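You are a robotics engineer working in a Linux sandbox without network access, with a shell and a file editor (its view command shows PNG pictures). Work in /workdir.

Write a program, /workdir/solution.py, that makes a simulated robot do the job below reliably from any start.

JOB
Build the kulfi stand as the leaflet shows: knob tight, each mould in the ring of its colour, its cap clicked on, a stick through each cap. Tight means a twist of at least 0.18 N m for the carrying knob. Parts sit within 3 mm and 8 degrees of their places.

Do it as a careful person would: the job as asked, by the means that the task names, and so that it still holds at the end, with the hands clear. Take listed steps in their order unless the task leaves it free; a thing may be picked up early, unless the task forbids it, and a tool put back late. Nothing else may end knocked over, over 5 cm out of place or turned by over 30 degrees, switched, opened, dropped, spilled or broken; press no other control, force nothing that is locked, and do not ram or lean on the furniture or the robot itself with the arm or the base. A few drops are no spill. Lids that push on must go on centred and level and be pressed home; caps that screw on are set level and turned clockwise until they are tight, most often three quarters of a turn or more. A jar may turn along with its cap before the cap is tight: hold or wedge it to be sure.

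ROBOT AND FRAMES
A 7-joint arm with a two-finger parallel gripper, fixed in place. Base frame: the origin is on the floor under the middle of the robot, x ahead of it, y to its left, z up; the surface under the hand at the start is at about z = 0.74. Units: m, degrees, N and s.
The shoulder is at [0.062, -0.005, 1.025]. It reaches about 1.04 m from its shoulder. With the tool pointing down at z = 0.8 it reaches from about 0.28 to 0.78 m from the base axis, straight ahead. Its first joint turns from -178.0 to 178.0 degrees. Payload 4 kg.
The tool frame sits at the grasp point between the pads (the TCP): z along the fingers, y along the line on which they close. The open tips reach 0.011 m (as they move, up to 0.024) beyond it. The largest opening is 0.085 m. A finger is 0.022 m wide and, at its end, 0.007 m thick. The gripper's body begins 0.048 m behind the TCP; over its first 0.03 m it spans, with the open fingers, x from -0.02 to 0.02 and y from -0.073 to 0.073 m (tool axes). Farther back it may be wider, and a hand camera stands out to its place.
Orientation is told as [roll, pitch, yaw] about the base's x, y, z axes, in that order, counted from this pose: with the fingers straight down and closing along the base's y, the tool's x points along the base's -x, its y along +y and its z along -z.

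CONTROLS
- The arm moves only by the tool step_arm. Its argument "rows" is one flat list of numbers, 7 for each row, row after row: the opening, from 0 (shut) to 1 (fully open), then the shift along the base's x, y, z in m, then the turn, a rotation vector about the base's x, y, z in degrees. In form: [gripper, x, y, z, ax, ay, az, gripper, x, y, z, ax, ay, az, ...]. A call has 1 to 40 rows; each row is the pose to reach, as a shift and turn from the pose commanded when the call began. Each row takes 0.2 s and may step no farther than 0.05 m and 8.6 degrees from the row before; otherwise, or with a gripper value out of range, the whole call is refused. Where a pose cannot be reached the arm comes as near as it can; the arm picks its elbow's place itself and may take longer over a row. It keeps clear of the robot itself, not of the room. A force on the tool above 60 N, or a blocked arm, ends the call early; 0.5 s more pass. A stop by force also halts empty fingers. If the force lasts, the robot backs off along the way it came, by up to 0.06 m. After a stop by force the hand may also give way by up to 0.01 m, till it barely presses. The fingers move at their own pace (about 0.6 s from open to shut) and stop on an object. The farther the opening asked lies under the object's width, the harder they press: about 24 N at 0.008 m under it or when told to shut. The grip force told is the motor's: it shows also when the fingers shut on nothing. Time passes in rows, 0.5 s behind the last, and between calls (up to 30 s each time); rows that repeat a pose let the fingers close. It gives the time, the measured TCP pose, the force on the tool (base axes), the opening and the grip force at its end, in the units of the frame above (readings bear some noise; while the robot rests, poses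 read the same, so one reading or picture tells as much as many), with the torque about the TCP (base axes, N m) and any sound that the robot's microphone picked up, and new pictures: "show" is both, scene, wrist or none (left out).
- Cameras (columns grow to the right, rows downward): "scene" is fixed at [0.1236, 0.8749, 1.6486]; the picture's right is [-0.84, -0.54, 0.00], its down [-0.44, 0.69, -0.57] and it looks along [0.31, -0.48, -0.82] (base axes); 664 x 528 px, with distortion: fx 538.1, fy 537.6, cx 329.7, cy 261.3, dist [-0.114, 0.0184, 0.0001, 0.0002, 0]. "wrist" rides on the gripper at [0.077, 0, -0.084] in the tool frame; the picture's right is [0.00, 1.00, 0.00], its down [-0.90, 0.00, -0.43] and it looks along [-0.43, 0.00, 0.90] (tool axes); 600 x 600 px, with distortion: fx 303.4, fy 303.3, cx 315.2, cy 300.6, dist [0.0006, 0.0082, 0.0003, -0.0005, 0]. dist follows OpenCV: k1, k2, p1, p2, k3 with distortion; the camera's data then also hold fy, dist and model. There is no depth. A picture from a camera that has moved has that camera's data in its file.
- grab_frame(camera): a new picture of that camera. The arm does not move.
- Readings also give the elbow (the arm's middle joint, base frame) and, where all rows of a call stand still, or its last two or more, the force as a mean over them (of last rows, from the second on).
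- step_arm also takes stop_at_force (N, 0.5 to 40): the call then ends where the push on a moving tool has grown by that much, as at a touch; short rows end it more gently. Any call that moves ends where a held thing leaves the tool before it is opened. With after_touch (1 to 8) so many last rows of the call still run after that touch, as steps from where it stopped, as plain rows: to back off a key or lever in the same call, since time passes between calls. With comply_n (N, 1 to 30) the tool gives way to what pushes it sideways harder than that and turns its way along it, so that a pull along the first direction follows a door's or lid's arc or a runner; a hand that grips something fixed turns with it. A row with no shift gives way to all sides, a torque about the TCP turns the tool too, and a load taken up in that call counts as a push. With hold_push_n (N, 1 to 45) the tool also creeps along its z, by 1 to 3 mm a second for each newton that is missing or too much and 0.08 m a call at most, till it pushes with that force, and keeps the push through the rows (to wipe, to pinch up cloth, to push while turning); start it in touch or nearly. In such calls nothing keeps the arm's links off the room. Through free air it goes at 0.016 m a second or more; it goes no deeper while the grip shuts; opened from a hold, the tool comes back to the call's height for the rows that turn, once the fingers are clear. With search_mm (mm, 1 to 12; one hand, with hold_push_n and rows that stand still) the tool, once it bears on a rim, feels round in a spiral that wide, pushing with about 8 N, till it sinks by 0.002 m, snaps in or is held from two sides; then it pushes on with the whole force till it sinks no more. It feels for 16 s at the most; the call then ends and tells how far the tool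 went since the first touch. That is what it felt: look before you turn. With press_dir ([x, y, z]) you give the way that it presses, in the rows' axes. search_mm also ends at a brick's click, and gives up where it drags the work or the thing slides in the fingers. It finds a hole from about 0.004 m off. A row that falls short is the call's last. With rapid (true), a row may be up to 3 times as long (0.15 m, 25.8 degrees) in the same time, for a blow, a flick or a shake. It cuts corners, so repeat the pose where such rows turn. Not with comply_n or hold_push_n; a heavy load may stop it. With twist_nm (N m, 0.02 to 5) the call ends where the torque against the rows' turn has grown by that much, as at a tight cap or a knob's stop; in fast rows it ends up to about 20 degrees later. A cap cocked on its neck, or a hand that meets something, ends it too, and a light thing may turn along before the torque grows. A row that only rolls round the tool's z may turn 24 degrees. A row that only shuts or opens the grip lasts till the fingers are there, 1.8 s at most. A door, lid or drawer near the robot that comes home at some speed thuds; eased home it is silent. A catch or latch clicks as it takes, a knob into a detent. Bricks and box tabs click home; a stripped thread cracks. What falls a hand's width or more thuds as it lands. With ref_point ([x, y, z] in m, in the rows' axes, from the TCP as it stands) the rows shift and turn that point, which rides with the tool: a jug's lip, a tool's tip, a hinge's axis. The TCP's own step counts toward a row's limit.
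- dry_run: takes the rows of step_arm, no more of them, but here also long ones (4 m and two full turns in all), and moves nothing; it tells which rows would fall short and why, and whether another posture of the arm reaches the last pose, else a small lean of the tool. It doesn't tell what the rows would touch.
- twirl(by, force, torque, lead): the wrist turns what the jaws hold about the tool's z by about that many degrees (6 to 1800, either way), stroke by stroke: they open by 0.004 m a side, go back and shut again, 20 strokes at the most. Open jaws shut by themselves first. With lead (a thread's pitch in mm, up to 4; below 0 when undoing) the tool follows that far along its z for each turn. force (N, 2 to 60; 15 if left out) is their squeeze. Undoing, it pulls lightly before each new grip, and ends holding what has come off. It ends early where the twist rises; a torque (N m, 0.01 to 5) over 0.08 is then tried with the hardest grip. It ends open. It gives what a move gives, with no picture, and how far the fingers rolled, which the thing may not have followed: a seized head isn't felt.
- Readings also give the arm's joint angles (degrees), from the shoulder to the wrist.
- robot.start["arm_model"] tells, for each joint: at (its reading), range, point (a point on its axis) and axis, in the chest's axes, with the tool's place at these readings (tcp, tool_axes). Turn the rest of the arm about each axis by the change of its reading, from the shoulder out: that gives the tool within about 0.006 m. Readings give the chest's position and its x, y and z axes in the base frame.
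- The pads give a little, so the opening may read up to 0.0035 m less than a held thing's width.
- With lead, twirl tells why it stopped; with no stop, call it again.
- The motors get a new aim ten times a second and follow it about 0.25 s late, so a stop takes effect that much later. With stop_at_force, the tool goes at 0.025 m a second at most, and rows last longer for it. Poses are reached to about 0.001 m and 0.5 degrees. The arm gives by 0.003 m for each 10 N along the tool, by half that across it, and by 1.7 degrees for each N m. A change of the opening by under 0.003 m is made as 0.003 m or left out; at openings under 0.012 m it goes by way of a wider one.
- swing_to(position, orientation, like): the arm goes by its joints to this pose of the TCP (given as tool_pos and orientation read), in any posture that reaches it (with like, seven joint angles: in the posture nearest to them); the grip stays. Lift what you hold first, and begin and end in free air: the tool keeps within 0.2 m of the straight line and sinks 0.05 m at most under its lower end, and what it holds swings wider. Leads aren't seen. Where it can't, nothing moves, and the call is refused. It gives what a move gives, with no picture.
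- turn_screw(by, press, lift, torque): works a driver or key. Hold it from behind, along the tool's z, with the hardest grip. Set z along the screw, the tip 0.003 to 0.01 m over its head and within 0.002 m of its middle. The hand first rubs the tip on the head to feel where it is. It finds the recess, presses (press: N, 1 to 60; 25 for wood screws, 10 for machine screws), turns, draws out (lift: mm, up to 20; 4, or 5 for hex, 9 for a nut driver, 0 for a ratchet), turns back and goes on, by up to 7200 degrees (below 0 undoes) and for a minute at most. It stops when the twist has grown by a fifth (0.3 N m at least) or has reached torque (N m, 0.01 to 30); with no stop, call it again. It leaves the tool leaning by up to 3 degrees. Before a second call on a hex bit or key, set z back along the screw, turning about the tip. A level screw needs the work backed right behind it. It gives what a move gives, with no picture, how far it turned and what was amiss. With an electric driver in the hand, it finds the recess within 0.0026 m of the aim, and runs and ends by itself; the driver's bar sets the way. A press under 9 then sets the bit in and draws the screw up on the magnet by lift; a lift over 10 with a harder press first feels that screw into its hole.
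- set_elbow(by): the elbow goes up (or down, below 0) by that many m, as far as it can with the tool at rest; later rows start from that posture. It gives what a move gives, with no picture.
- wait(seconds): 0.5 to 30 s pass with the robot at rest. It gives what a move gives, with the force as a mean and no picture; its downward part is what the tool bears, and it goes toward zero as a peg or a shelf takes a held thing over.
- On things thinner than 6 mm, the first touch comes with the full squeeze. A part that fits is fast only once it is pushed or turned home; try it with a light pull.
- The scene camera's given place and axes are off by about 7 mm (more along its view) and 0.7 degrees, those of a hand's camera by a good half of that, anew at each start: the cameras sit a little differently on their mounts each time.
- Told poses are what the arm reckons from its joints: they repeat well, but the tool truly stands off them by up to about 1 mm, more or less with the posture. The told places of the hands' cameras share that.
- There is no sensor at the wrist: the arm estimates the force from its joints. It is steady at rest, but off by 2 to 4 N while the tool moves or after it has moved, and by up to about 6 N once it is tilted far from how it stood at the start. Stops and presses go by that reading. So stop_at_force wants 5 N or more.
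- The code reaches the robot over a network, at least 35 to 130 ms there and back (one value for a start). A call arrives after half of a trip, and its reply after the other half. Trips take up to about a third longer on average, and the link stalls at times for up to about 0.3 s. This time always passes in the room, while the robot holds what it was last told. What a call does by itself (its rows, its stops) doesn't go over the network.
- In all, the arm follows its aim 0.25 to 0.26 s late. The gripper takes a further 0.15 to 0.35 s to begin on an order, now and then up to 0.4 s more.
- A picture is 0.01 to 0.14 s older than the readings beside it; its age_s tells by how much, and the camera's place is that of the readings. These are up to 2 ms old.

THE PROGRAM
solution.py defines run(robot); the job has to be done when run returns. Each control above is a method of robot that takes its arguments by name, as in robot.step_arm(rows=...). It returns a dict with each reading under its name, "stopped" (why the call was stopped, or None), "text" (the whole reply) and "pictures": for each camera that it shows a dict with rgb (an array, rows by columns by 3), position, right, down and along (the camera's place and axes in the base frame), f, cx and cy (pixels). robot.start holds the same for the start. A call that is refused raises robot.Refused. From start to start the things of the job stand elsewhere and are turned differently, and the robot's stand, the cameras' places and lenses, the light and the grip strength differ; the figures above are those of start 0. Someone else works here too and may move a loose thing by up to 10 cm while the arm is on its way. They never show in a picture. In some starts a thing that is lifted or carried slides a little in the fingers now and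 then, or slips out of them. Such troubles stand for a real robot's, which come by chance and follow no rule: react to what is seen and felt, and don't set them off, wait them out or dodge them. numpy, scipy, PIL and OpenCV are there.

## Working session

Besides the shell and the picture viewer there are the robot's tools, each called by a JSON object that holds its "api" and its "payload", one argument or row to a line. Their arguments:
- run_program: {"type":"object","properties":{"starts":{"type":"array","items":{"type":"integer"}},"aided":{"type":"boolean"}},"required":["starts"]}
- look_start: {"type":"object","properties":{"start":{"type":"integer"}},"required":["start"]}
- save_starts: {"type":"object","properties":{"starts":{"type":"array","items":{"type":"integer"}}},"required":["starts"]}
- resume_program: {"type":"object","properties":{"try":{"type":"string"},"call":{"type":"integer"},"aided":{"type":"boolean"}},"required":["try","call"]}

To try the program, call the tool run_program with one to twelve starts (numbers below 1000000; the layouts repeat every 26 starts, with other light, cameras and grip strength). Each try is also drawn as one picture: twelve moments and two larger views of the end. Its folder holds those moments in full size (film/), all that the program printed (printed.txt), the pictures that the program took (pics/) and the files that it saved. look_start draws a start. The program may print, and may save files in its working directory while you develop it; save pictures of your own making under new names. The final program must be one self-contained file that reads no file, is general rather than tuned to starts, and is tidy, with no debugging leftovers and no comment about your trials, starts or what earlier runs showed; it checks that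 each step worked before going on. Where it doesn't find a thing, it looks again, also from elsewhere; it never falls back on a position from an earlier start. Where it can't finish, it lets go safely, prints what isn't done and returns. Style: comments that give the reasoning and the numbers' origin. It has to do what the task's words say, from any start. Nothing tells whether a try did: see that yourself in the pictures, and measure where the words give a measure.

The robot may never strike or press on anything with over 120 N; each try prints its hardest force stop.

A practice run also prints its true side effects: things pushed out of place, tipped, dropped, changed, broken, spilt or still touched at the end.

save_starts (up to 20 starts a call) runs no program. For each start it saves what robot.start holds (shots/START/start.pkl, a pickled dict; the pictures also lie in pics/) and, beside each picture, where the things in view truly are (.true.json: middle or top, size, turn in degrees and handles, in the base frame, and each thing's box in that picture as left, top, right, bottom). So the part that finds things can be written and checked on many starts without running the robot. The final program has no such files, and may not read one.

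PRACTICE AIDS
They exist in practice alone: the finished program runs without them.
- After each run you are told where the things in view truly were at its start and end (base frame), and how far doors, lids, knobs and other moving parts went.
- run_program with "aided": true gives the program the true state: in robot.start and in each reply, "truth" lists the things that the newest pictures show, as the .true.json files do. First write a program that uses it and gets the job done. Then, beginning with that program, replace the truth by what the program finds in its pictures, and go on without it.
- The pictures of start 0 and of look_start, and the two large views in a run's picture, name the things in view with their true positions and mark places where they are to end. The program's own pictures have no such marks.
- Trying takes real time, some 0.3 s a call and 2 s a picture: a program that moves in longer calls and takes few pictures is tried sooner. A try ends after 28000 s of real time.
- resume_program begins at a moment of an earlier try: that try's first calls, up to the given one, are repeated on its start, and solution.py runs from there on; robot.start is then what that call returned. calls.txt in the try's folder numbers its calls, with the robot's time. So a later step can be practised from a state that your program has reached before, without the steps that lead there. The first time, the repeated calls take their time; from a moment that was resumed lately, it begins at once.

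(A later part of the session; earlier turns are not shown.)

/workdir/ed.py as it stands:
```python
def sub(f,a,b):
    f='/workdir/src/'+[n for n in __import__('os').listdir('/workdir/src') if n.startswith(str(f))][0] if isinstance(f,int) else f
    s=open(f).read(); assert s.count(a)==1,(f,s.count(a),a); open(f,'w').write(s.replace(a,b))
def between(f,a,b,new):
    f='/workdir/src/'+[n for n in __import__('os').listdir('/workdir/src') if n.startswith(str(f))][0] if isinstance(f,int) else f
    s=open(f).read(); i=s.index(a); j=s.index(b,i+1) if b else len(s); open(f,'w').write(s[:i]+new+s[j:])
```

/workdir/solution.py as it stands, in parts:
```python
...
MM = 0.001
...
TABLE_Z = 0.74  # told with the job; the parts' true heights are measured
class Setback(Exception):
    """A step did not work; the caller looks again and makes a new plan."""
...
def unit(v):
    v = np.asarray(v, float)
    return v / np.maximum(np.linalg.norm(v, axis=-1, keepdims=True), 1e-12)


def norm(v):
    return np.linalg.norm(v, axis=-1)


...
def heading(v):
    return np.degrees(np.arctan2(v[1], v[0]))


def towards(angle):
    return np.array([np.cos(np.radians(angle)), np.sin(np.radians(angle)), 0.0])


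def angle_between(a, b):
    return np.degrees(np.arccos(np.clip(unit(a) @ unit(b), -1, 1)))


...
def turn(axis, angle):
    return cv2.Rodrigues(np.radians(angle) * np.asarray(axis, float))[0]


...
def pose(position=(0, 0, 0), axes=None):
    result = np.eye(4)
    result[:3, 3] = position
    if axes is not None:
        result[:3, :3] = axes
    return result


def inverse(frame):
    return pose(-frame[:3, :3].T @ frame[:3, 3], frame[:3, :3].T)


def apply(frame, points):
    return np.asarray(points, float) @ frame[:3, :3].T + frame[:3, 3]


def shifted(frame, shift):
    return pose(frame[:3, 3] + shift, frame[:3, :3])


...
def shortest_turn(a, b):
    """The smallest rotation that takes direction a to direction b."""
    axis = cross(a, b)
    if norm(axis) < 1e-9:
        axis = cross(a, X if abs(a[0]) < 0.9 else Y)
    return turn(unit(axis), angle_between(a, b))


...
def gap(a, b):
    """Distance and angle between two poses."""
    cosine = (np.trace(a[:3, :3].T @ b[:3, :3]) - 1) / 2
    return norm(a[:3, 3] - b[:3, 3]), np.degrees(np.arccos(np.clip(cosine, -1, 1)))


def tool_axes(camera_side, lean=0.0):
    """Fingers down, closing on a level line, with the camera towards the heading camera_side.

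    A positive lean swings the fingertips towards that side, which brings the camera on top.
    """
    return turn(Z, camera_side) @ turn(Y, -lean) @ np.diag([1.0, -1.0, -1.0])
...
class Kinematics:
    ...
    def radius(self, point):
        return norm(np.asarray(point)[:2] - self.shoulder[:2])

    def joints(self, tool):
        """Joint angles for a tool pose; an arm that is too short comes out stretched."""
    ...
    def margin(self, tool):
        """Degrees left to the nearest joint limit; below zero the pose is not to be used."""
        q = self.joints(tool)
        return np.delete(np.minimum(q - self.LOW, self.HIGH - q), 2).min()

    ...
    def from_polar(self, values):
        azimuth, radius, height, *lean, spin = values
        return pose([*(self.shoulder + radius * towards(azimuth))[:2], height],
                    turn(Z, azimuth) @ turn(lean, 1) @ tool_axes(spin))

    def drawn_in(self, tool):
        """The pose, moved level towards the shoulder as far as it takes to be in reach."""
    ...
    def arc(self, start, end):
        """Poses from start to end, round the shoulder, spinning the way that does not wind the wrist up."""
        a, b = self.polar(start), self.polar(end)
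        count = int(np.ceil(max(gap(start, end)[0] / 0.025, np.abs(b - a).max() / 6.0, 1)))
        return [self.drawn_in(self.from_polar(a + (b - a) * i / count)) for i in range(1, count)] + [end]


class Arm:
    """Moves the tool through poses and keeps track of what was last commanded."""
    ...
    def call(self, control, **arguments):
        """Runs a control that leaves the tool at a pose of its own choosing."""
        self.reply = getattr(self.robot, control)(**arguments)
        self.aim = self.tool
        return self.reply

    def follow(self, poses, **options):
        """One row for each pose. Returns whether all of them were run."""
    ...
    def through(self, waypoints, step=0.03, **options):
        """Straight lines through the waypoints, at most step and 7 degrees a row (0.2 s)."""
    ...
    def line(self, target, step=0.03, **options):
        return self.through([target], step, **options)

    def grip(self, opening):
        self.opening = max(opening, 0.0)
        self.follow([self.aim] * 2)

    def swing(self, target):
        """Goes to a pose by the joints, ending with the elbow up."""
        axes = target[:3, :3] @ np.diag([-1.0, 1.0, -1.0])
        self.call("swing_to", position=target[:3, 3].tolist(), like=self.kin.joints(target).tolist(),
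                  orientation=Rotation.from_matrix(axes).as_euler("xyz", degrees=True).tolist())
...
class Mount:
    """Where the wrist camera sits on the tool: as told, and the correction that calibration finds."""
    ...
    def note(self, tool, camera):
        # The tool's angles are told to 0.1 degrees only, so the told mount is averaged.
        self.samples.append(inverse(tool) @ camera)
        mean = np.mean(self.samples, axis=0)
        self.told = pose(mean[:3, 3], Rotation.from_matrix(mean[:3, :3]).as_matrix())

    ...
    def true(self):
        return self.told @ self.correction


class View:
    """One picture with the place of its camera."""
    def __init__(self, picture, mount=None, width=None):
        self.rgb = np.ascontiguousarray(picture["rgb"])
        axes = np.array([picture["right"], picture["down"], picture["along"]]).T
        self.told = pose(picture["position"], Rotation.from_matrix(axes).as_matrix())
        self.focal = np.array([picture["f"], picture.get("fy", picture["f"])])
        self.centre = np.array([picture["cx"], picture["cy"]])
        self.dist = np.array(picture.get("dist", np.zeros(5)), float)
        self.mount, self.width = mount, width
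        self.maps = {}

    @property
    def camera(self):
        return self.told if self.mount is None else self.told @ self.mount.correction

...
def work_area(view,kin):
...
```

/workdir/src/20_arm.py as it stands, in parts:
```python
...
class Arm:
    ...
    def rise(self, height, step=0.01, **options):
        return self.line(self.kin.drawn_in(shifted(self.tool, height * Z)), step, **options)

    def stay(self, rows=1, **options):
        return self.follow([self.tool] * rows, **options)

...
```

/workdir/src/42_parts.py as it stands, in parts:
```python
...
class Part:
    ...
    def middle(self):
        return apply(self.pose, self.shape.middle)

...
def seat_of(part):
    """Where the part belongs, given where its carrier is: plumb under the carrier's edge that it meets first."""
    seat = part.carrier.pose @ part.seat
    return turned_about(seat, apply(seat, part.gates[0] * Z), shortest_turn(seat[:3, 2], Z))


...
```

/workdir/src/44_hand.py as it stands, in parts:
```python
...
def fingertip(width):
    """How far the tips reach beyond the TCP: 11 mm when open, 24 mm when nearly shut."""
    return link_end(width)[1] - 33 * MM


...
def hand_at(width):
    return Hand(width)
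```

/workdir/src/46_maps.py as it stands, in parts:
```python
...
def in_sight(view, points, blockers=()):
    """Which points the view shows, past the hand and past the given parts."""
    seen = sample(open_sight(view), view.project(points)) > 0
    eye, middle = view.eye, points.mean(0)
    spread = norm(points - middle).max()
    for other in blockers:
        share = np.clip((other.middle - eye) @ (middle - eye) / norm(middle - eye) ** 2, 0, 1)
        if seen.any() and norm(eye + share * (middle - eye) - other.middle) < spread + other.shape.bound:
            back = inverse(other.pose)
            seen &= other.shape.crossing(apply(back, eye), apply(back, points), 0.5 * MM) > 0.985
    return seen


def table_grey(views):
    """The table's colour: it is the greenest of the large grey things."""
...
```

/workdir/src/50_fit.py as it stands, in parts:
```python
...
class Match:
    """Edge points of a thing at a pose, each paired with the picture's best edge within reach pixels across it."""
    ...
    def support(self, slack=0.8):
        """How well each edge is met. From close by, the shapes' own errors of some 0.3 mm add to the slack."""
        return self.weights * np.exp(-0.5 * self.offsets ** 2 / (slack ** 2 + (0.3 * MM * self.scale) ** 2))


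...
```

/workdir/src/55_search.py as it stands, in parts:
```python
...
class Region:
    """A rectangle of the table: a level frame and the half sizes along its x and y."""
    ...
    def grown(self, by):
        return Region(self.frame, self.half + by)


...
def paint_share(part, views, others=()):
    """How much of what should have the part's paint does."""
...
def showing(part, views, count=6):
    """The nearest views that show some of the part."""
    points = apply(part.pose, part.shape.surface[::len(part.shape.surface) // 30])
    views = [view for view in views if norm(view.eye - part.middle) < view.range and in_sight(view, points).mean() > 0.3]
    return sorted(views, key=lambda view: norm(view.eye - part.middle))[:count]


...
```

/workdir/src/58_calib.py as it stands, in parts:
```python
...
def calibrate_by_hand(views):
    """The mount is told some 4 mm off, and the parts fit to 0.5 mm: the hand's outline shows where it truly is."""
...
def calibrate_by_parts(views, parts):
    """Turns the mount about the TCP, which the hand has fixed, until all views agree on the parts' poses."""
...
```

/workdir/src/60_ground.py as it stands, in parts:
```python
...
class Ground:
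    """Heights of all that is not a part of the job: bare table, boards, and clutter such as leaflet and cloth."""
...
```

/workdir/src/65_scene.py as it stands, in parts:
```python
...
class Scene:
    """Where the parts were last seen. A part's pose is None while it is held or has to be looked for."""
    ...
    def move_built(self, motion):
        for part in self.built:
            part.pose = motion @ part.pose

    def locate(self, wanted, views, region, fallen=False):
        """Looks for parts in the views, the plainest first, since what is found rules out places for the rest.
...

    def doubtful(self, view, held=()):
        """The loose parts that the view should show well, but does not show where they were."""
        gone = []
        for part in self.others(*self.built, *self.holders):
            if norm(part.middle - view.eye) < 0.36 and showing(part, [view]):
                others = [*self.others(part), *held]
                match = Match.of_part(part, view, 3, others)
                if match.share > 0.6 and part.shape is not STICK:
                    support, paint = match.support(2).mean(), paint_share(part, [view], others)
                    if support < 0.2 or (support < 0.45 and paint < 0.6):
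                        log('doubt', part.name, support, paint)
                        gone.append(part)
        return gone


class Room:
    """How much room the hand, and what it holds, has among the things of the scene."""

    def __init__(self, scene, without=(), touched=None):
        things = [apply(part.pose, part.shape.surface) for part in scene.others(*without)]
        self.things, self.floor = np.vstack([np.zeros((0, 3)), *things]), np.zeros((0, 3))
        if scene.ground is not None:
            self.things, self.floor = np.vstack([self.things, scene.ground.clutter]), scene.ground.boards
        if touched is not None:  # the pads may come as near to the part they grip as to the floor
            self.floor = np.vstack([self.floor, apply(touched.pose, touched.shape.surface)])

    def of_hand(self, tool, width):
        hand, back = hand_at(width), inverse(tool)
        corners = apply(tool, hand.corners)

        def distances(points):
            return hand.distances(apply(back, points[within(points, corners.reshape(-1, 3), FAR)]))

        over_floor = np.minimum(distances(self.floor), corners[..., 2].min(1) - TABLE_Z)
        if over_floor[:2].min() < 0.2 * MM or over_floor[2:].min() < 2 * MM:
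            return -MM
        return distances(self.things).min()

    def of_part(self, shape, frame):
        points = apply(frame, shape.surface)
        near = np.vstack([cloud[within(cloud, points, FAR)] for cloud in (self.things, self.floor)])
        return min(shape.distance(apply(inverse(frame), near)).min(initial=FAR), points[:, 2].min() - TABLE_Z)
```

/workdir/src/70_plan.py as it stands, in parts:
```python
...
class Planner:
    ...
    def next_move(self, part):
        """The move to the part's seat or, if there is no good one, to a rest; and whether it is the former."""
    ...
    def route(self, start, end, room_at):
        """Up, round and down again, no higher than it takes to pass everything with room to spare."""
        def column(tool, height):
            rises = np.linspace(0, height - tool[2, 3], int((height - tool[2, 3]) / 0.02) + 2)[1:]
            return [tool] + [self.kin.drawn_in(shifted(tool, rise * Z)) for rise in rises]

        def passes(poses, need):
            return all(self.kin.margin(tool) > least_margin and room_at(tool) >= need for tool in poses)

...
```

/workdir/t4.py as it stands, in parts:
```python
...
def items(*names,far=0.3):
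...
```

```bash
cd /workdir && cat > src/80_look.py <<'EOF'
# ---------------------------------------------------------------- going about and looking

# Viewpoints 0.3 m above the work area: the camera's place (x, y), what it looks at (x, y) and the hand's roll.
# The rolls differ so that calibration can tell the mount's error from the parts' places.
TOUR = (((-0.12, -0.46), (0.05, -0.42), -60), ((-0.12, -0.26), (0.05, -0.22), 60), ((-0.12, -0.06), (0.05, -0.04), -70),
        ((-0.12, 0.14), (0.05, 0.12), 75), ((-0.14, 0.36), (0.0, 0.32), -60), ((0.08, 0.33), (-0.02, 0.33), 0),
        ((0.08, 0.1), (0.01, 0.1), -60), ((0.08, -0.1), (0.01, -0.12), 60), ((0.08, -0.28), (0.01, -0.29), 0),
        ((0.08, -0.46), (0.01, -0.44), -40))
OUTER_TOUR = (*(((0.1, y), (0.25, y), 0) for y in (-0.25, -0.4, -0.55)), ((0.0, -0.6), (0.0, -0.62), 0),
              *(((-0.22, y), (-0.28, y), 0) for y in (-0.6, -0.4, -0.2, 0.0, 0.2, 0.4, 0.55)),
              ((-0.05, 0.55), (0.05, 0.55), 0), ((0.02, 0.42), (0.15, 0.5), 0))


class Scout:
    """Takes the hand from place to place past all that is known, and keeps the scene up to date."""

    def __init__(self, robot):
        self.arm, self.mount, self.scene = Arm(robot), Mount(), Scene()
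        self.kin = self.arm.kin
        self.planner = Planner(self.scene, self.kin)
        self.held = None  # the part in the fingers, with its pose in the tool's frame
        self.view = View(robot.start["pictures"]["wrist"], self.mount, self.arm.width)
        self.mount.note(self.arm.tool, self.view.told)

    def look(self):
        self.arm.stay(show="wrist")  # one row at rest outlasts the picture's age
        self.view = View(self.arm.reply["pictures"]["wrist"], self.mount, round(self.arm.width, 3))
        self.mount.note(self.arm.tool, self.view.told)
        return self.view

    def carried(self, tool):
        return [] if self.held is None else [self.held.at(tool @ self.held.pose)]

    def travel(self, target, opening=None):
        """Goes to a pose; any new opening is made once the hand has come up."""
        room, width = Room(self.scene), round(self.arm.width, 3)

        def room_at(tool, leaving=False):
            return min([room.of_hand(tool, width if leaving else opening or width)]
                       + [room.of_part(part.shape, part.pose) for part in self.carried(tool)])

        up, onward = self.planner.route(self.arm.tool, target, room_at)
        if gap(self.arm.tool, up[-1])[0] < 2 * MM or self.arm.through(up):
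            self.arm.opening = opening or self.arm.opening
            self.arm.through(onward)
        distance, angle = gap(self.arm.tool, target)
        if distance > 8 * MM or angle > 4:
            raise Setback(f"the arm stopped short ({self.arm.reply['stopped']})")

    def viewpoint(self, eye, target, roll):
        """The tool's pose for a picture of target from as near to eye, and as nearly so rolled, as the arm can."""
        clear_middle = unit([-0.17, 0, 1])  # of the part of the picture that the hand leaves free
        azimuth = self.kin.azimuth(eye)
        for out, share in sorted(itertools.product(np.arange(-0.45, 0.3, 0.01), (1, 0.8, 0.6, 0.3, 0)),
                                 key=lambda choice: abs(choice[0]) - 0.1 * choice[1]):
            place, axes = eye + out * towards(azimuth), tool_axes(azimuth + share * roll)
            axes = shortest_turn(axes @ clear_middle, unit(target - place)) @ axes
            tool = pose(place - axes @ self.mount.true[:3, 3], axes)
            if self.kin.margin(tool) > 2 and abs(self.kin.joints(tool)[4]) < 80:
                return tool
        return None

    def tour(self, frame, stops):
        views, room = [], Room(self.scene)
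        for eye, target, roll in stops:
            tool = self.viewpoint(apply(frame, [*eye, 0.3]), apply(frame, [*target, 0]), roll)
            if tool is not None and room.of_hand(tool, Arm.FULL_OPENING) >= FAR:
                self.travel(tool, Arm.FULL_OPENING)
                views.append(self.look())
        return views

    def find_area(self):
        """Takes up the arm's working posture and finds the boards, by looking round if the fixed camera misses one."""
        self.arm.swing(self.kin.from_polar([self.kin.azimuth(self.arm.tool[:3, 3]), 0.48, 1.03, 0, 0, 0, 0]))
        area = work_area([View(self.arm.robot.start["pictures"]["scene"])], self.kin)
        if area is None or not 0.3 < area.half[1] < 0.45:  # together the boards span 0.75 m
            views = self.tour(pose([*self.kin.shoulder[:2], TABLE_Z + 0.1]),
                              [(0.5 * towards(way)[:2], 0.58 * towards(way)[:2], 0) for way in range(-120, 121, 24)])
            self.mount.grey = table_grey(views)
            area = work_area(views, self.kin)
        if area is None:
            raise Setback("the boards with the parts were not found")
        self.scene.area = area

    def survey(self):
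        """The first look at everything, which also calibrates the camera."""
        scene = self.scene
        views = self.tour(scene.area.frame, TOUR)
        calibrate_by_hand(views)
        self.mount.grey = table_grey(views)
        scene.area = work_area(views, self.kin) or scene.area
        large = [part for part in scene.parts if part.shape in (STAND, DISH, PLATE, MOULD)]
        scene.locate(large, views, scene.area.grown(0.2))
        calibrate_by_parts(views, scene.others())
        scene.locate([part for part in scene.parts if part.pose is None or part in large], views, scene.area.grown(0.2))
        scene.map_ground(views)
        self.search()

    def search(self):
        """Looks all over the table for the parts whose places are not known, and checks those that are."""
        scene, views = self.scene, []
        for stops in (TOUR, OUTER_TOUR):
            if scene.missing():
                views += self.tour(scene.area.frame, stops)
                scene.update(views, scene.area.grown(0.3), fallen=True)
                scene.map_ground(views)

    def look_around(self, places):
        """Looks near the places where parts were before they were moved, and farther if need be."""
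        for place in places:
            frame = pose([*place[:2], TABLE_Z], turn(Z, self.kin.azimuth(place)))
            views = self.tour(frame, (((-0.11, -0.1), (0, 0), 0), ((0.02, -0.05), (0, 0), 0),
                                      ((0.02, 0.05), (0, 0), 0), ((-0.11, 0.1), (0, 0), 0)))
            self.scene.update(views, Region(frame, (0.16, 0.16)))
        self.search()
EOF
cat > src/90_build.py <<'EOF'
# ---------------------------------------------------------------- the job

TOUCH = 7.0  # N; the force reading is off by up to 4 N while the arm moves


class Builder(Scout):

    def pick(self, part, move):
        """Takes the part, after two close looks; the last is taken with the fingertips just above it."""
        arm, scene = self.arm, self.scene
        grasp = inverse(part.pose) @ move.start @ move.tool
        tips = apply(part.pose @ grasp, hand_at(move.opening).corners[:2])[..., 2].min()
        clear = min(apply(part.pose, part.shape.surface)[:, 2].max() - tips + 5 * MM, 45 * MM)
        views = []
        for height in (clear + 55 * MM, clear):
            target = self.kin.drawn_in(shifted(part.pose @ grasp, height * Z))
            if views:
                arm.line(target, 0.02)
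            else:
                self.travel(target, move.opening)
            views.append(self.look())
            scene.confirm(self.view, part)
            part.pose = scene.close_fit(part, views).pose
        target = part.pose @ grasp
        arm.through([shifted(target, clear * Z), shifted(target, 4 * MM * Z), shifted(target, 2 * MM * Z), target],
                    4 * MM, stop_at_force=TOUCH)
        log('at grasp', part, target)
        if gap(arm.tool, target)[0] > 3.5 * MM:
            arm.rise(clear)
            raise Setback(f"the fingers met something on the way to the {part.name}")
        self.held = part.at(inverse(arm.tool) @ target @ inverse(move.tool))
        self.gripped, self.grip_width, part.pose = self.held.pose, move.width, None
        arm.grip(move.width - 10 * MM)
        log('closed', part)
        self.check_grip()
        arm.through([self.kin.drawn_in(shifted(arm.tool, height * MM * Z)) for height in (2, 6, 14, 26, 40)])
        self.check_grip()

    def holding(self):
        """The opening reads up to 3.5 mm less than a held part's width."""
        return self.held is not None and -3.9 * MM < self.arm.width - self.grip_width < 4 * MM

    def check_grip(self):
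        if not self.holding():
            raise Setback(f"the {self.held.name} is not in the fingers")

    def sight_held(self):
        """Measures where the part sits in the fingers. It can slide and swivel on the pads, but not leave their plane."""
        self.check_grip()
        view, tool = self.view, self.view.tool
        pads = apply(tool, (fingertip(self.grip_width) - 8 * MM) * Z)

        def fit_from(frame):
            spin = 2.0 * self.held.shape.keyed
            return Fit(self.held.at(frame), [view], (1.5, 0.5, 0.7, 0.7, 2.5, spin), (4, 3, 2, 1.5), axes=frame[:3, :3]
                       @ turn(Z, heading(frame[:3, :3].T @ tool[:3, 1]) - 90), pivot=pads)

        fit = fit_from(tool @ self.gripped)
        log('held', fit)
        self.held.pose = inverse(tool) @ fit.pose

    def vantage(self, hover, carrier):
        """A pose near the hover from which the held part hides little of its carrier."""
        back = -unit((hover[:3, :3] @ (self.mount.true[:3, 3] - self.held.middle)) * [1, 1, 0])
        room, sights = Room(self.scene), []
        for offset in (0, 0.03, 0.06, 0.09, 0.11):
            view = copy.copy(self.view)
            tool = self.kin.drawn_in(shifted(hover, 22 * MM * Z + offset * back))
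            view.told, view.width, view.maps = tool @ self.mount.told, self.grip_width, {}
            edges = apply(carrier.pose, carrier.shape.edges(apply(inverse(carrier.pose), view.eye))[0])
            if offset == 0 or min(room.of_hand(tool, self.grip_width), room.of_part(self.held.shape, tool @ self.held.pose)) > 0.01:
                sights.append((offset - min(in_sight(view, edges, self.carried(tool)).mean(), 0.55), tool))
        return min(sights, key=cost_of)[1]

    def lower(self, goal, stop, slow, force=TOUCH):
        """Lowers the tool to stop above goal, slowly round the heights in slow. Returns the height that it got to."""
        heights = [self.arm.tool[2, 3] - goal[2, 3]]
        while heights[-1] > stop:  # a stop comes 0.25 s late: at 1 mm a row that adds 4 N
            step = np.clip(np.abs(heights[-1] - np.array(slow)).min() - 3 * MM, 1 * MM, 5 * MM)
            heights.append(max(heights[-1] - step, stop))
        self.arm.follow([shifted(goal, height * Z) for height in heights], stop_at_force=force)
        log('lowered', stop / MM, (self.arm.tool[:3, 3] - goal[:3, 3]) / MM)
        self.check_grip()
        return self.arm.tool[2, 3] - goal[2, 3]

    def insert(self, part, move):
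        """Lines the held part up over its carrier and lowers it past each gate in turn."""
        arm, scene = self.arm, self.scene
        spin, bias = inverse(seat_of(part)) @ move.goal, np.zeros(3)

        def goal(height=0.0):
            return shifted(seat_of(part) @ spin @ inverse(self.held.pose), bias + height * Z)

        def sight():
            views.append(self.look())
            self.sight_held()
            scene.follow_stand(views[-2:], part.carrier, self.held)

        views = []
        self.travel(self.vantage(goal(part.gates[0] + HOVER), part.carrier))
        sight()
        arm.through([self.kin.drawn_in(goal(part.gates[0] + HOVER + 20 * MM)), goal(part.gates[0] + HOVER)], 0.02)
        for gate, following in zip(part.gates, [*part.gates[1:], 0]):
            sight()
            arm.line(goal(arm.tool[2, 3] - goal()[2, 3]))
            if self.lower(goal(), following + 4 * MM, [gate]) > gate - 2.5 * MM and part.shape not in (KNOB, CAP):
                arm.stay(3, hold_push_n=8, search_mm=4, press_dir=[0, 0, -1])
                bias += (arm.tool - goal())[:3, 3] * [1, 1, 0]
                log('searched', bias / MM, (arm.tool - goal())[2, 3] / MM)
        self.lower(goal(), -5 * MM, [0])

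    def let_go(self, part):
        part.pose = self.arm.tool @ self.held.pose
        self.held = None
        self.arm.grip(self.grip_width + LET_GO)

    def put_down(self, part, goal):
        self.travel(shifted(goal @ inverse(self.held.pose), 22 * MM * Z))
        self.look()
        self.sight_held()
        target = goal @ inverse(self.held.pose)
        self.arm.line(shifted(target, 15 * MM * Z))
        self.lower(target, -4 * MM, [0])
        self.arm.rise(2 * MM)
        self.let_go(part)
        part.pose = goal

    def withdraw(self, part):
        tips = apply(self.arm.tool, hand_at(self.grip_width).corners[:2])[..., 2].min()
        self.arm.rise(apply(part.pose, part.shape.surface)[:, 2].max() - tips + 12 * MM)

    def assemble(self, part):
        final = False
        while not final:
            move, final = self.planner.next_move(part)
            log('move', part, move, final)
            if move is NO_MOVE:
                raise Setback(f"there is no way to grip the {part.name}")
            self.pick(part, move)
            if not final:
                self.put_down(part, move.goal)
                self.withdraw(part)
        self.insert(part, move)
        if part.shape is KNOB:
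            self.tighten(part)
        elif part.shape is CAP:
            self.press(part)
        else:
            self.arm.rise(2 * MM)
        self.let_go(part)
        self.withdraw(part)
        self.scene.built.append(part)
        self.look()
        part.pose = Fit(part, [self.view], (1, 1, 1, 1, 1, 3 * part.shape.keyed), (3, 2, 1.5), self.scene.others(part)).pose
        log('placed', part)

    def tighten(self, part):
        for _ in range(3):
            self.arm.call("twirl", by=360, force=20, torque=0.3, lead=3)
            log('text')

    def press(self, part):
        for force in (10, 20, 30, 40):
            self.arm.stay(6, hold_push_n=force, press_dir=[0, 0, -1])
            log('text')
        self.arm.rise(11 * MM)

    def build(self):
        self.find_area()
        self.survey()
        log('surveyed')
        for shape in (DISH, PLATE, SPACER, KNOB, MOULD, CAP, STICK):
            group = [part for part in self.scene.parts if part.shape is shape]
            for part in sorted(group, key=lambda part: -self.kin.radius(seat_of(part)[:3, 3])):
                self.assemble(part)


def run(robot):
    global B
    B = Builder(robot)
    B.build()
EOF
python - <<'EOF'
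from ed import *
between(70,"        def passes(poses",None,'''        def passes(poses, need, leaving=False):
            return all(self.kin.margin(tool) > least_margin and room_at(tool, leaving) >= need for tool in poses)

        least_margin = min(-6, self.kin.margin(start) - 3, self.kin.margin(end) - 3)
        tight = [min(room - 1.5 * MM, LEAST_ROOM) for room in (room_at(start, True), room_at(end))]
        for need, detour in ((18 * MM, False), (18 * MM, True), (8 * MM, False)):
            for height in np.arange(max(start[2, 3], end[2, 3]), max(start[2, 3], end[2, 3], 1.05) + 0.05, 0.015):
                up, down = column(start, height), column(end, height)
                stops = [up[-1], down[-1]]
                if detour:  # in front of the boards, fingers down
                    stops[1:1] = [self.kin.from_polar([self.kin.azimuth(tool[:3, 3]), 0.45, height, 0, 0, 0, 0])
                                  for tool in stops]
                across = [tool for a, b in zip(stops, stops[1:]) for tool in self.kin.arc(a, b)]
                if passes(across[::3], need) and passes(up[-1:] + across, need) and passes(across[:5], need, True) \\
                        and passes(up[1:], tight[0], True) and passes(down[1:], tight[1]):
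                    return up, across + down[::-1]  # the corner's pose comes twice, or the arm's lag would cut it
        raise Setback("there is no free way for the hand")
''')
between(65,"    def doubtful","class Room",'''    def missing(self):
        return [part for part in self.parts if part.pose is None]

    def map_ground(self, views):
        self.ground = Ground(views, self.area.grown((0.27, 0.3)), self.others())

    def update(self, views, region, fallen=False):
        self.locate(self.missing(), views, region, fallen)

    def confirm(self, view, wanted):
        for part in self.others(*self.built, *self.holders):
            if norm(part.middle - view.eye) < 0.36 and showing(part, [view]):
                others = self.others(part)
                match = Match.of_part(part, view, 3, others)
                if match.share > 0.6:
                    log('confirm', part, match.support(2).mean(), paint_share(part, [view], others))

    def close_fit(self, part, views):
        """A loose part's pose from close by. Its height and tilt are known well from the survey's wider base."""
        tilt = 0 if part.tilt % 180 < 0.01 else 1
        fit = Fit(part, views, (2, 2, 0.7, tilt, tilt, 3 * part.shape.keyed), (6, 4, 2, 1.5), self.others(part))
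        log('close', fit)
        return fit

    def follow_stand(self, views, carrier, held=None):
        """Follows the stand, which any touch may shift, and then the carrier within its play."""
        loose = self.others(*self.built)
        for view in views:
            view.hidden_by = [] if held is None else [held.at(view.tool @ held.pose)]
        fit = Fit(self.stand, views, (2, 2, 0.5, 0, 0, 2), (5, 3, 2), loose, riders=self.built[1:])
        log('stand', fit)
        self.move_built(fit.motion)
        fit = Fit(carrier, views, (0.7, 0.7, 0.3, 0, 0, 1.5 * carrier.shape.keyed), (3, 2, 1.5), self.others(carrier))
        log('carrier', fit)
        carrier.pose = fit.pose


''')
sub(30,"        self.maps = {}\n","        self.maps = {}\n        self.hidden_by = []  # what the hand held\n")
sub(46,"    for other in blockers:","    for other in [*blockers, *view.hidden_by]:")
EOF
cat > devlog.py <<'EOF'


# ---- DEV ONLY
import pickle, time as _time, traceback as _tb
np.set_printoptions(precision=2, suppress=True, linewidth=200)
_LOG = open('log.txt', 'w'); _SNAP = []
def _p(*a): print('%6.1f' % B.arm.reply['time'], *a, file=_LOG, flush=True)
_N = {'kulfi stand': 'stand', 'carrying knob': 'knob', 'bamboo stick': 'stick'}
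def _err(part):
    T = [t for t in (_TRUTH[0] or []) if part.name.startswith(_N.get(t['name'], t['name'].replace('mould cap', 'cap')))]
    if not T: return ''
    t = min(T, key=lambda t: norm(part.middle - t['centre']))
    return 'err %s tilt %.1f/%s' % (((part.middle - t['centre']) / MM).round(1), part.tilt, t['tilt'])
_TRUTH = [None]; _CALLS = [0]; _PICS = [0]
_call = Arm.call
def _c(self, control, **a):
    _call(self, control, **a); _CALLS[0] += 1
    if self.reply.get('pictures'): _TRUTH[0] = self.reply.get('truth'); _PICS[0] += 1
    odd = [l for l in self.reply['text'].split('\n') if not re.match(r'(time|tool_pos|orientation|force|ft_torque|width|gripper_force|joint angles|elbow|chest)', l) and 'picture' not in l and '.png' not in l and l.strip()]
    odd = [l for l in odd if not re.match(r'(ran|Ran|done|Done)', l)]
    if odd: _p('   call', _CALLS[0], control, {k: v for k, v in a.items() if k != 'rows'}, '|'.join(odd)[:300])
    q = np.array(self.reply['joint angles'])
    if abs(q[2]) > 25 and self.reply.get('pictures'): _p('   posture', q)
Arm.call = _c
def log(kind, *a):
    arm = B.arm
    if kind == 'find':
        _p('find', a[0], np.array(a[1:5]), a[5].middle.round(3) * 1000, round(a[5].tilt))
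    elif kind == 'move':
        part, m, final = a
        _p('==', part.name, 'final' if final else 'REST', 'cost %.1f' % m.cost, '' if m is NO_MOVE else 'slant %.0f w %.0f/%.0f tcp %s' % (angle_between(m.tool[:3, 2], -Z) * np.sign(m.tool[2, 0]), m.width / MM, m.opening / MM, (m.tool[:3, 3] / MM).round()), 'call', _CALLS[0])
    elif a and isinstance(a[0], Fit):
        f = a[0]; _p('  ', kind, 'pic', _PICS[0], f.change.round(1), 'sup %.2f seen %.2f' % (f.support, f.seen), _err(f.part), *a[1:])
        v = B.view; _SNAP.append((kind, _PICS[0], f.part.name, f.pose))
    elif kind == 'confirm':
        if a[1] < 0.4 or a[2] < 0.6: _p('   confirm', a[0].name, np.array(a[1:]), 'pic', _PICS[0], _err(a[0]))
    elif kind == 'at grasp':
        _p('   at grasp', ((arm.tool - a[1])[:3, 3] / MM), 'F', arm.force)
    elif kind == 'closed':
        _p('   closed %.1f' % (arm.width / MM), arm.reply['gripper_force'], 'F', arm.force)
    elif kind == 'placed':
        p = a[0]; _p('   placed', ((inverse(p.carrier.pose @ p.seat) @ p.pose)[:3, 3] / MM).round(1), _err(p), *a[1:])
    elif kind == 'text':
        _p('   z %.1f' % ((arm.tool[2, 3] - TABLE_Z) / MM), 'F', arm.force, 'T', arm.torque, 'w %.1f' % (arm.width / MM), *a)
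    else:
        _p('  ', kind, *[round(x, 2) if isinstance(x, float) else x for x in a], 'F', arm.force)
_VIEWS = []
_look = Scout.look
def _l(self):
    v = _look(self); P = self.arm.reply['pictures']['wrist']
    _VIEWS.append({k: x for k, x in P.items() if k != 'rgb'} | dict(n=_PICS[0], call=_CALLS[0], width=v.width, truth=_TRUTH[0], poses=[p.pose for p in self.scene.parts], built=[p.name for p in self.scene.built], held=self.held and (self.held.name, self.held.pose), holders=[h.pose for h in self.scene.holders]))
    return v
Scout.look = _l
_run = run
def run(robot):
    t0 = _time.process_time()
    try: _run(robot)
    except Exception as e:
        _p(_tb.format_exc()); print('EXC', repr(e)[:200])
    finally:
        g = B.scene.ground
        pickle.dump(dict(views=_VIEWS, snaps=_SNAP, mount=B.mount.__dict__, area=B.scene.area and B.scene.area.__dict__, ground=g and g.__dict__ | dict(region=g.region.__dict__), start={k: v for k, v in robot.start.items() if k != 'pictures'}), open('dev.pkl', 'wb'))
        _p('END calls', _CALLS[0], 'pics', _PICS[0], 'cpu %.0f' % (_time.process_time() - t0))
_init = Scout.__init__
def _i(self, robot):
    global B
    B = self; _init(self, robot)
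Scout.__init__ = _i
EOF
sed -i 's/^    global B\n//' src/90_build.py
cat > mk.sh <<'EOF'
#!/bin/bash
cd /workdir; for f in src/*.py; do cat $f; echo; echo; done > solution.py; cat devlog.py >> solution.py; python -m py_compile solution.py
EOF
chmod +x mk.sh; ./mk.sh; ls runs/008_start0 runs/008_start0/pics | head -20
```

```text
runs/008_start0:
calls.txt
data.pkl
film
film.png
pics
printed.txt
solution.py

runs/008_start0/pics:
000_scene.json
000_scene.png
000_wrist.json
000_wrist.png
004_wrist.json
004_wrist.png
008_wrist.json
008_wrist.png
012_wrist.json
012_wrist.png
```

{"api": "run_program", "payload": {
  "starts": [0,1,4],
  "aided": true
}}

```text
start 0: the program ran to its end; ended at 241 s after 87 calls; force stops 0; side effects: none; picture: runs/009_start0/film.png
truly, at the start (base frame, m): kulfi stand middle [0.628, 0.313, 0.806], turned -90.0 degrees; drip dish middle [0.705, 0.505, 0.759], turned -90.0 degrees; holder plate middle [0.493, 0.656, 0.765], turned -154.0 degrees; spacer tube middle [0.57, 0.181, 0.771], turned -17.0 degrees; red mould middle [0.715, 0.017, 0.786], turned -90.0 degrees; bamboo stick middle [0.53, 0.157, 0.812], turned -90.0 degrees; yellow mould middle [0.501, 0.008, 0.786], turned -6.0 degrees; bamboo stick middle [0.53, 0.122, 0.812], turned -90.0 degrees; green mould middle [0.814, 0.052, 0.776], turned -56.0 degrees; bamboo stick middle [0.53, 0.087, 0.812], turned -90.0 degrees; blue mould middle [0.715, 0.087, 0.786], turned -90.0 degrees; bamboo stick middle [0.53, 0.052, 0.812], turned -90.0 degrees; carrying knob middle [0.483, 0.138, 0.766], turned -63.0 degrees; red mould cap middle [0.641, 0.161, 0.76], turned -94.0 degrees; yellow mould cap middle [0.802, -0.099, 0.75], turned -114.0 degrees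; green mould cap middle [0.63, 0.087, 0.76], turned -90.0 degrees
truly, at the end (base frame, m): kulfi stand middle [0.628, 0.313, 0.806], turned -90.0 degrees; drip dish middle [0.704, 0.504, 0.759], turned -90.0 degrees; holder plate middle [0.493, 0.656, 0.765], turned -154.0 degrees; spacer tube middle [0.57, 0.181, 0.771], turned -17.0 degrees; red mould middle [0.715, 0.017, 0.786], turned -90.0 degrees; yellow mould middle [0.501, 0.008, 0.786], turned -6.0 degrees; green mould middle [0.814, 0.052, 0.776], turned -56.0 degrees; bamboo stick middle [0.53, 0.087, 0.812], turned -90.0 degrees; blue mould middle [0.715, 0.087, 0.786], turned -90.0 degrees; bamboo stick middle [0.53, 0.052, 0.812], turned -90.0 degrees; carrying knob middle [0.483, 0.138, 0.766], turned -63.0 degrees; red mould cap middle [0.641, 0.161, 0.76], turned -94.0 degrees; yellow mould cap middle [0.802, -0.099, 0.75], turned -114.0 degrees; blue mould cap middle [0.63, 0.017, 0.76], turned -90.0 degrees; plate board middle [0.619, 0.54, 0.749], turned -90.0 degrees; kulfi leaflet middle [0.88, 0.31, 0.873], turned -90.0 degrees
EXC Setback('the arm stopped short (stopped in row 6: the held thing left the tool; the commanded pose is now the measured one)')

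start 1: the program ran to its end; ended at 148 s after 51 calls; force stops 0; side effects: none; picture: runs/009_start1/film.png
truly, at the start (base frame, m): kulfi stand middle [0.646, 0.208, 0.806], turned -89.0 degrees; drip dish middle [0.703, 0.415, 0.759], turned -91.0 degrees; holder plate middle [0.518, 0.573, 0.764], turned 87.0 degrees; spacer tube middle [0.544, -0.104, 0.771], turned -9.0 degrees; red mould middle [0.715, -0.083, 0.786], turned -90.0 degrees; bamboo stick middle [0.53, 0.057, 0.812], turned -90.0 degrees; yellow mould middle [0.666, 0.053, 0.786], turned 119.0 degrees; bamboo stick middle [0.53, 0.022, 0.812], turned -90.0 degrees; green mould middle [0.666, -0.155, 0.786], turned -180.0 degrees; bamboo stick middle [0.53, -0.013, 0.812], turned -90.0 degrees; blue mould middle [0.715, -0.013, 0.786], turned -90.0 degrees; bamboo stick middle [0.53, -0.048, 0.812], turned -90.0 degrees; carrying knob middle [0.495, -0.165, 0.766], turned 64.0 degrees; red mould cap middle [0.598, 0.051, 0.76], turned -179.0 degrees; yellow mould cap middle [0.794, -0.114, 0.75], turned -10.0 degrees; green mould cap middle [0.63, -0.013, 0.76], turned -90.0 degrees
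truly, at the end (base frame, m): kulfi stand middle [0.646, 0.209, 0.806], turned -89.0 degrees; drip dish middle [0.646, 0.208, 0.759], turned 90.0 degrees; holder plate middle [0.518, 0.573, 0.764], turned 87.0 degrees; spacer tube middle [0.544, -0.104, 0.771], turned -9.0 degrees; red mould middle [0.715, -0.083, 0.786], turned -90.0 degrees; bamboo stick middle [0.53, 0.057, 0.812], turned -90.0 degrees; yellow mould middle [0.666, 0.053, 0.786], turned 119.0 degrees; bamboo stick middle [0.53, 0.022, 0.812], turned -90.0 degrees; green mould middle [0.666, -0.155, 0.786], turned -180.0 degrees; bamboo stick middle [0.53, -0.013, 0.812], turned -90.0 degrees; blue mould middle [0.715, -0.013, 0.786], turned -90.0 degrees; bamboo stick middle [0.53, -0.048, 0.812], turned -90.0 degrees; carrying knob middle [0.495, -0.165, 0.766], turned 64.0 degrees; red mould cap middle [0.598, 0.051, 0.76], turned -179.0 degrees; yellow mould cap middle [0.794, -0.114, 0.75], turned -10.0 degrees; green mould cap middle [0.63, -0.013, 0.76], turned -90.0 degrees
EXC Setback('there is no way to grip the holder plate')

start 4: the program ran to its end; ended at 113 s after 33 calls; force stops 0; side effects: none; picture: runs/009_start4/film.png
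truly, at the start (base frame, m): kulfi stand middle [0.66, 0.215, 0.806], turned -90.0 degrees; drip dish middle [0.705, 0.405, 0.759], turned -90.0 degrees; holder plate middle [0.511, 0.481, 0.767], turned 101.0 degrees; spacer tube middle [0.518, 0.093, 0.771], turned -109.0 degrees; red mould middle [0.715, -0.083, 0.786], turned -90.0 degrees; bamboo stick middle [0.53, 0.057, 0.812], turned -90.0 degrees; yellow mould middle [0.567, 0.064, 0.786], turned 93.0 degrees; bamboo stick middle [0.53, 0.022, 0.812], turned -90.0 degrees; green mould middle [0.791, -0.063, 0.776], turned -37.0 degrees; bamboo stick middle [0.53, -0.013, 0.812], turned -90.0 degrees; blue mould middle [0.512, -0.104, 0.786], turned -177.0 degrees; bamboo stick middle [0.53, -0.048, 0.812], turned -90.0 degrees; carrying knob middle [0.571, -0.175, 0.766], turned 105.0 degrees; red mould cap middle [0.636, 0.075, 0.76], turned 114.0 degrees; yellow mould cap middle [0.654, -0.184, 0.76], turned 173.0 degrees; green mould cap middle [0.63, -0.013, 0.76], turned -90.0 degrees
truly, at the end (base frame, m): kulfi stand middle [0.66, 0.215, 0.806], turned -90.0 degrees; drip dish middle [0.706, 0.405, 0.759], turned -90.0 degrees; holder plate middle [0.511, 0.481, 0.767], turned 101.0 degrees; spacer tube middle [0.518, 0.093, 0.771], turned -109.0 degrees; red mould middle [0.715, -0.083, 0.786], turned -90.0 degrees; bamboo stick middle [0.53, 0.057, 0.812], turned -90.0 degrees; yellow mould middle [0.567, 0.064, 0.786], turned 93.0 degrees; bamboo stick middle [0.53, 0.022, 0.812], turned -90.0 degrees; green mould middle [0.791, -0.063, 0.776], turned -37.0 degrees; bamboo stick middle [0.53, -0.013, 0.812], turned -90.0 degrees; blue mould middle [0.512, -0.104, 0.786], turned -177.0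 degrees; bamboo stick middle [0.53, -0.048, 0.812], turned -90.0 degrees; carrying knob middle [0.571, -0.175, 0.766], turned 105.0 degrees; red mould cap middle [0.636, 0.075, 0.76], turned 114.0 degrees; yellow mould cap middle [0.654, -0.184, 0.76], turned 173.0 degrees; green mould cap middle [0.63, -0.013, 0.76], turned -90.0 degrees
EXC Setback('the drip dish is not in the fingers')
```

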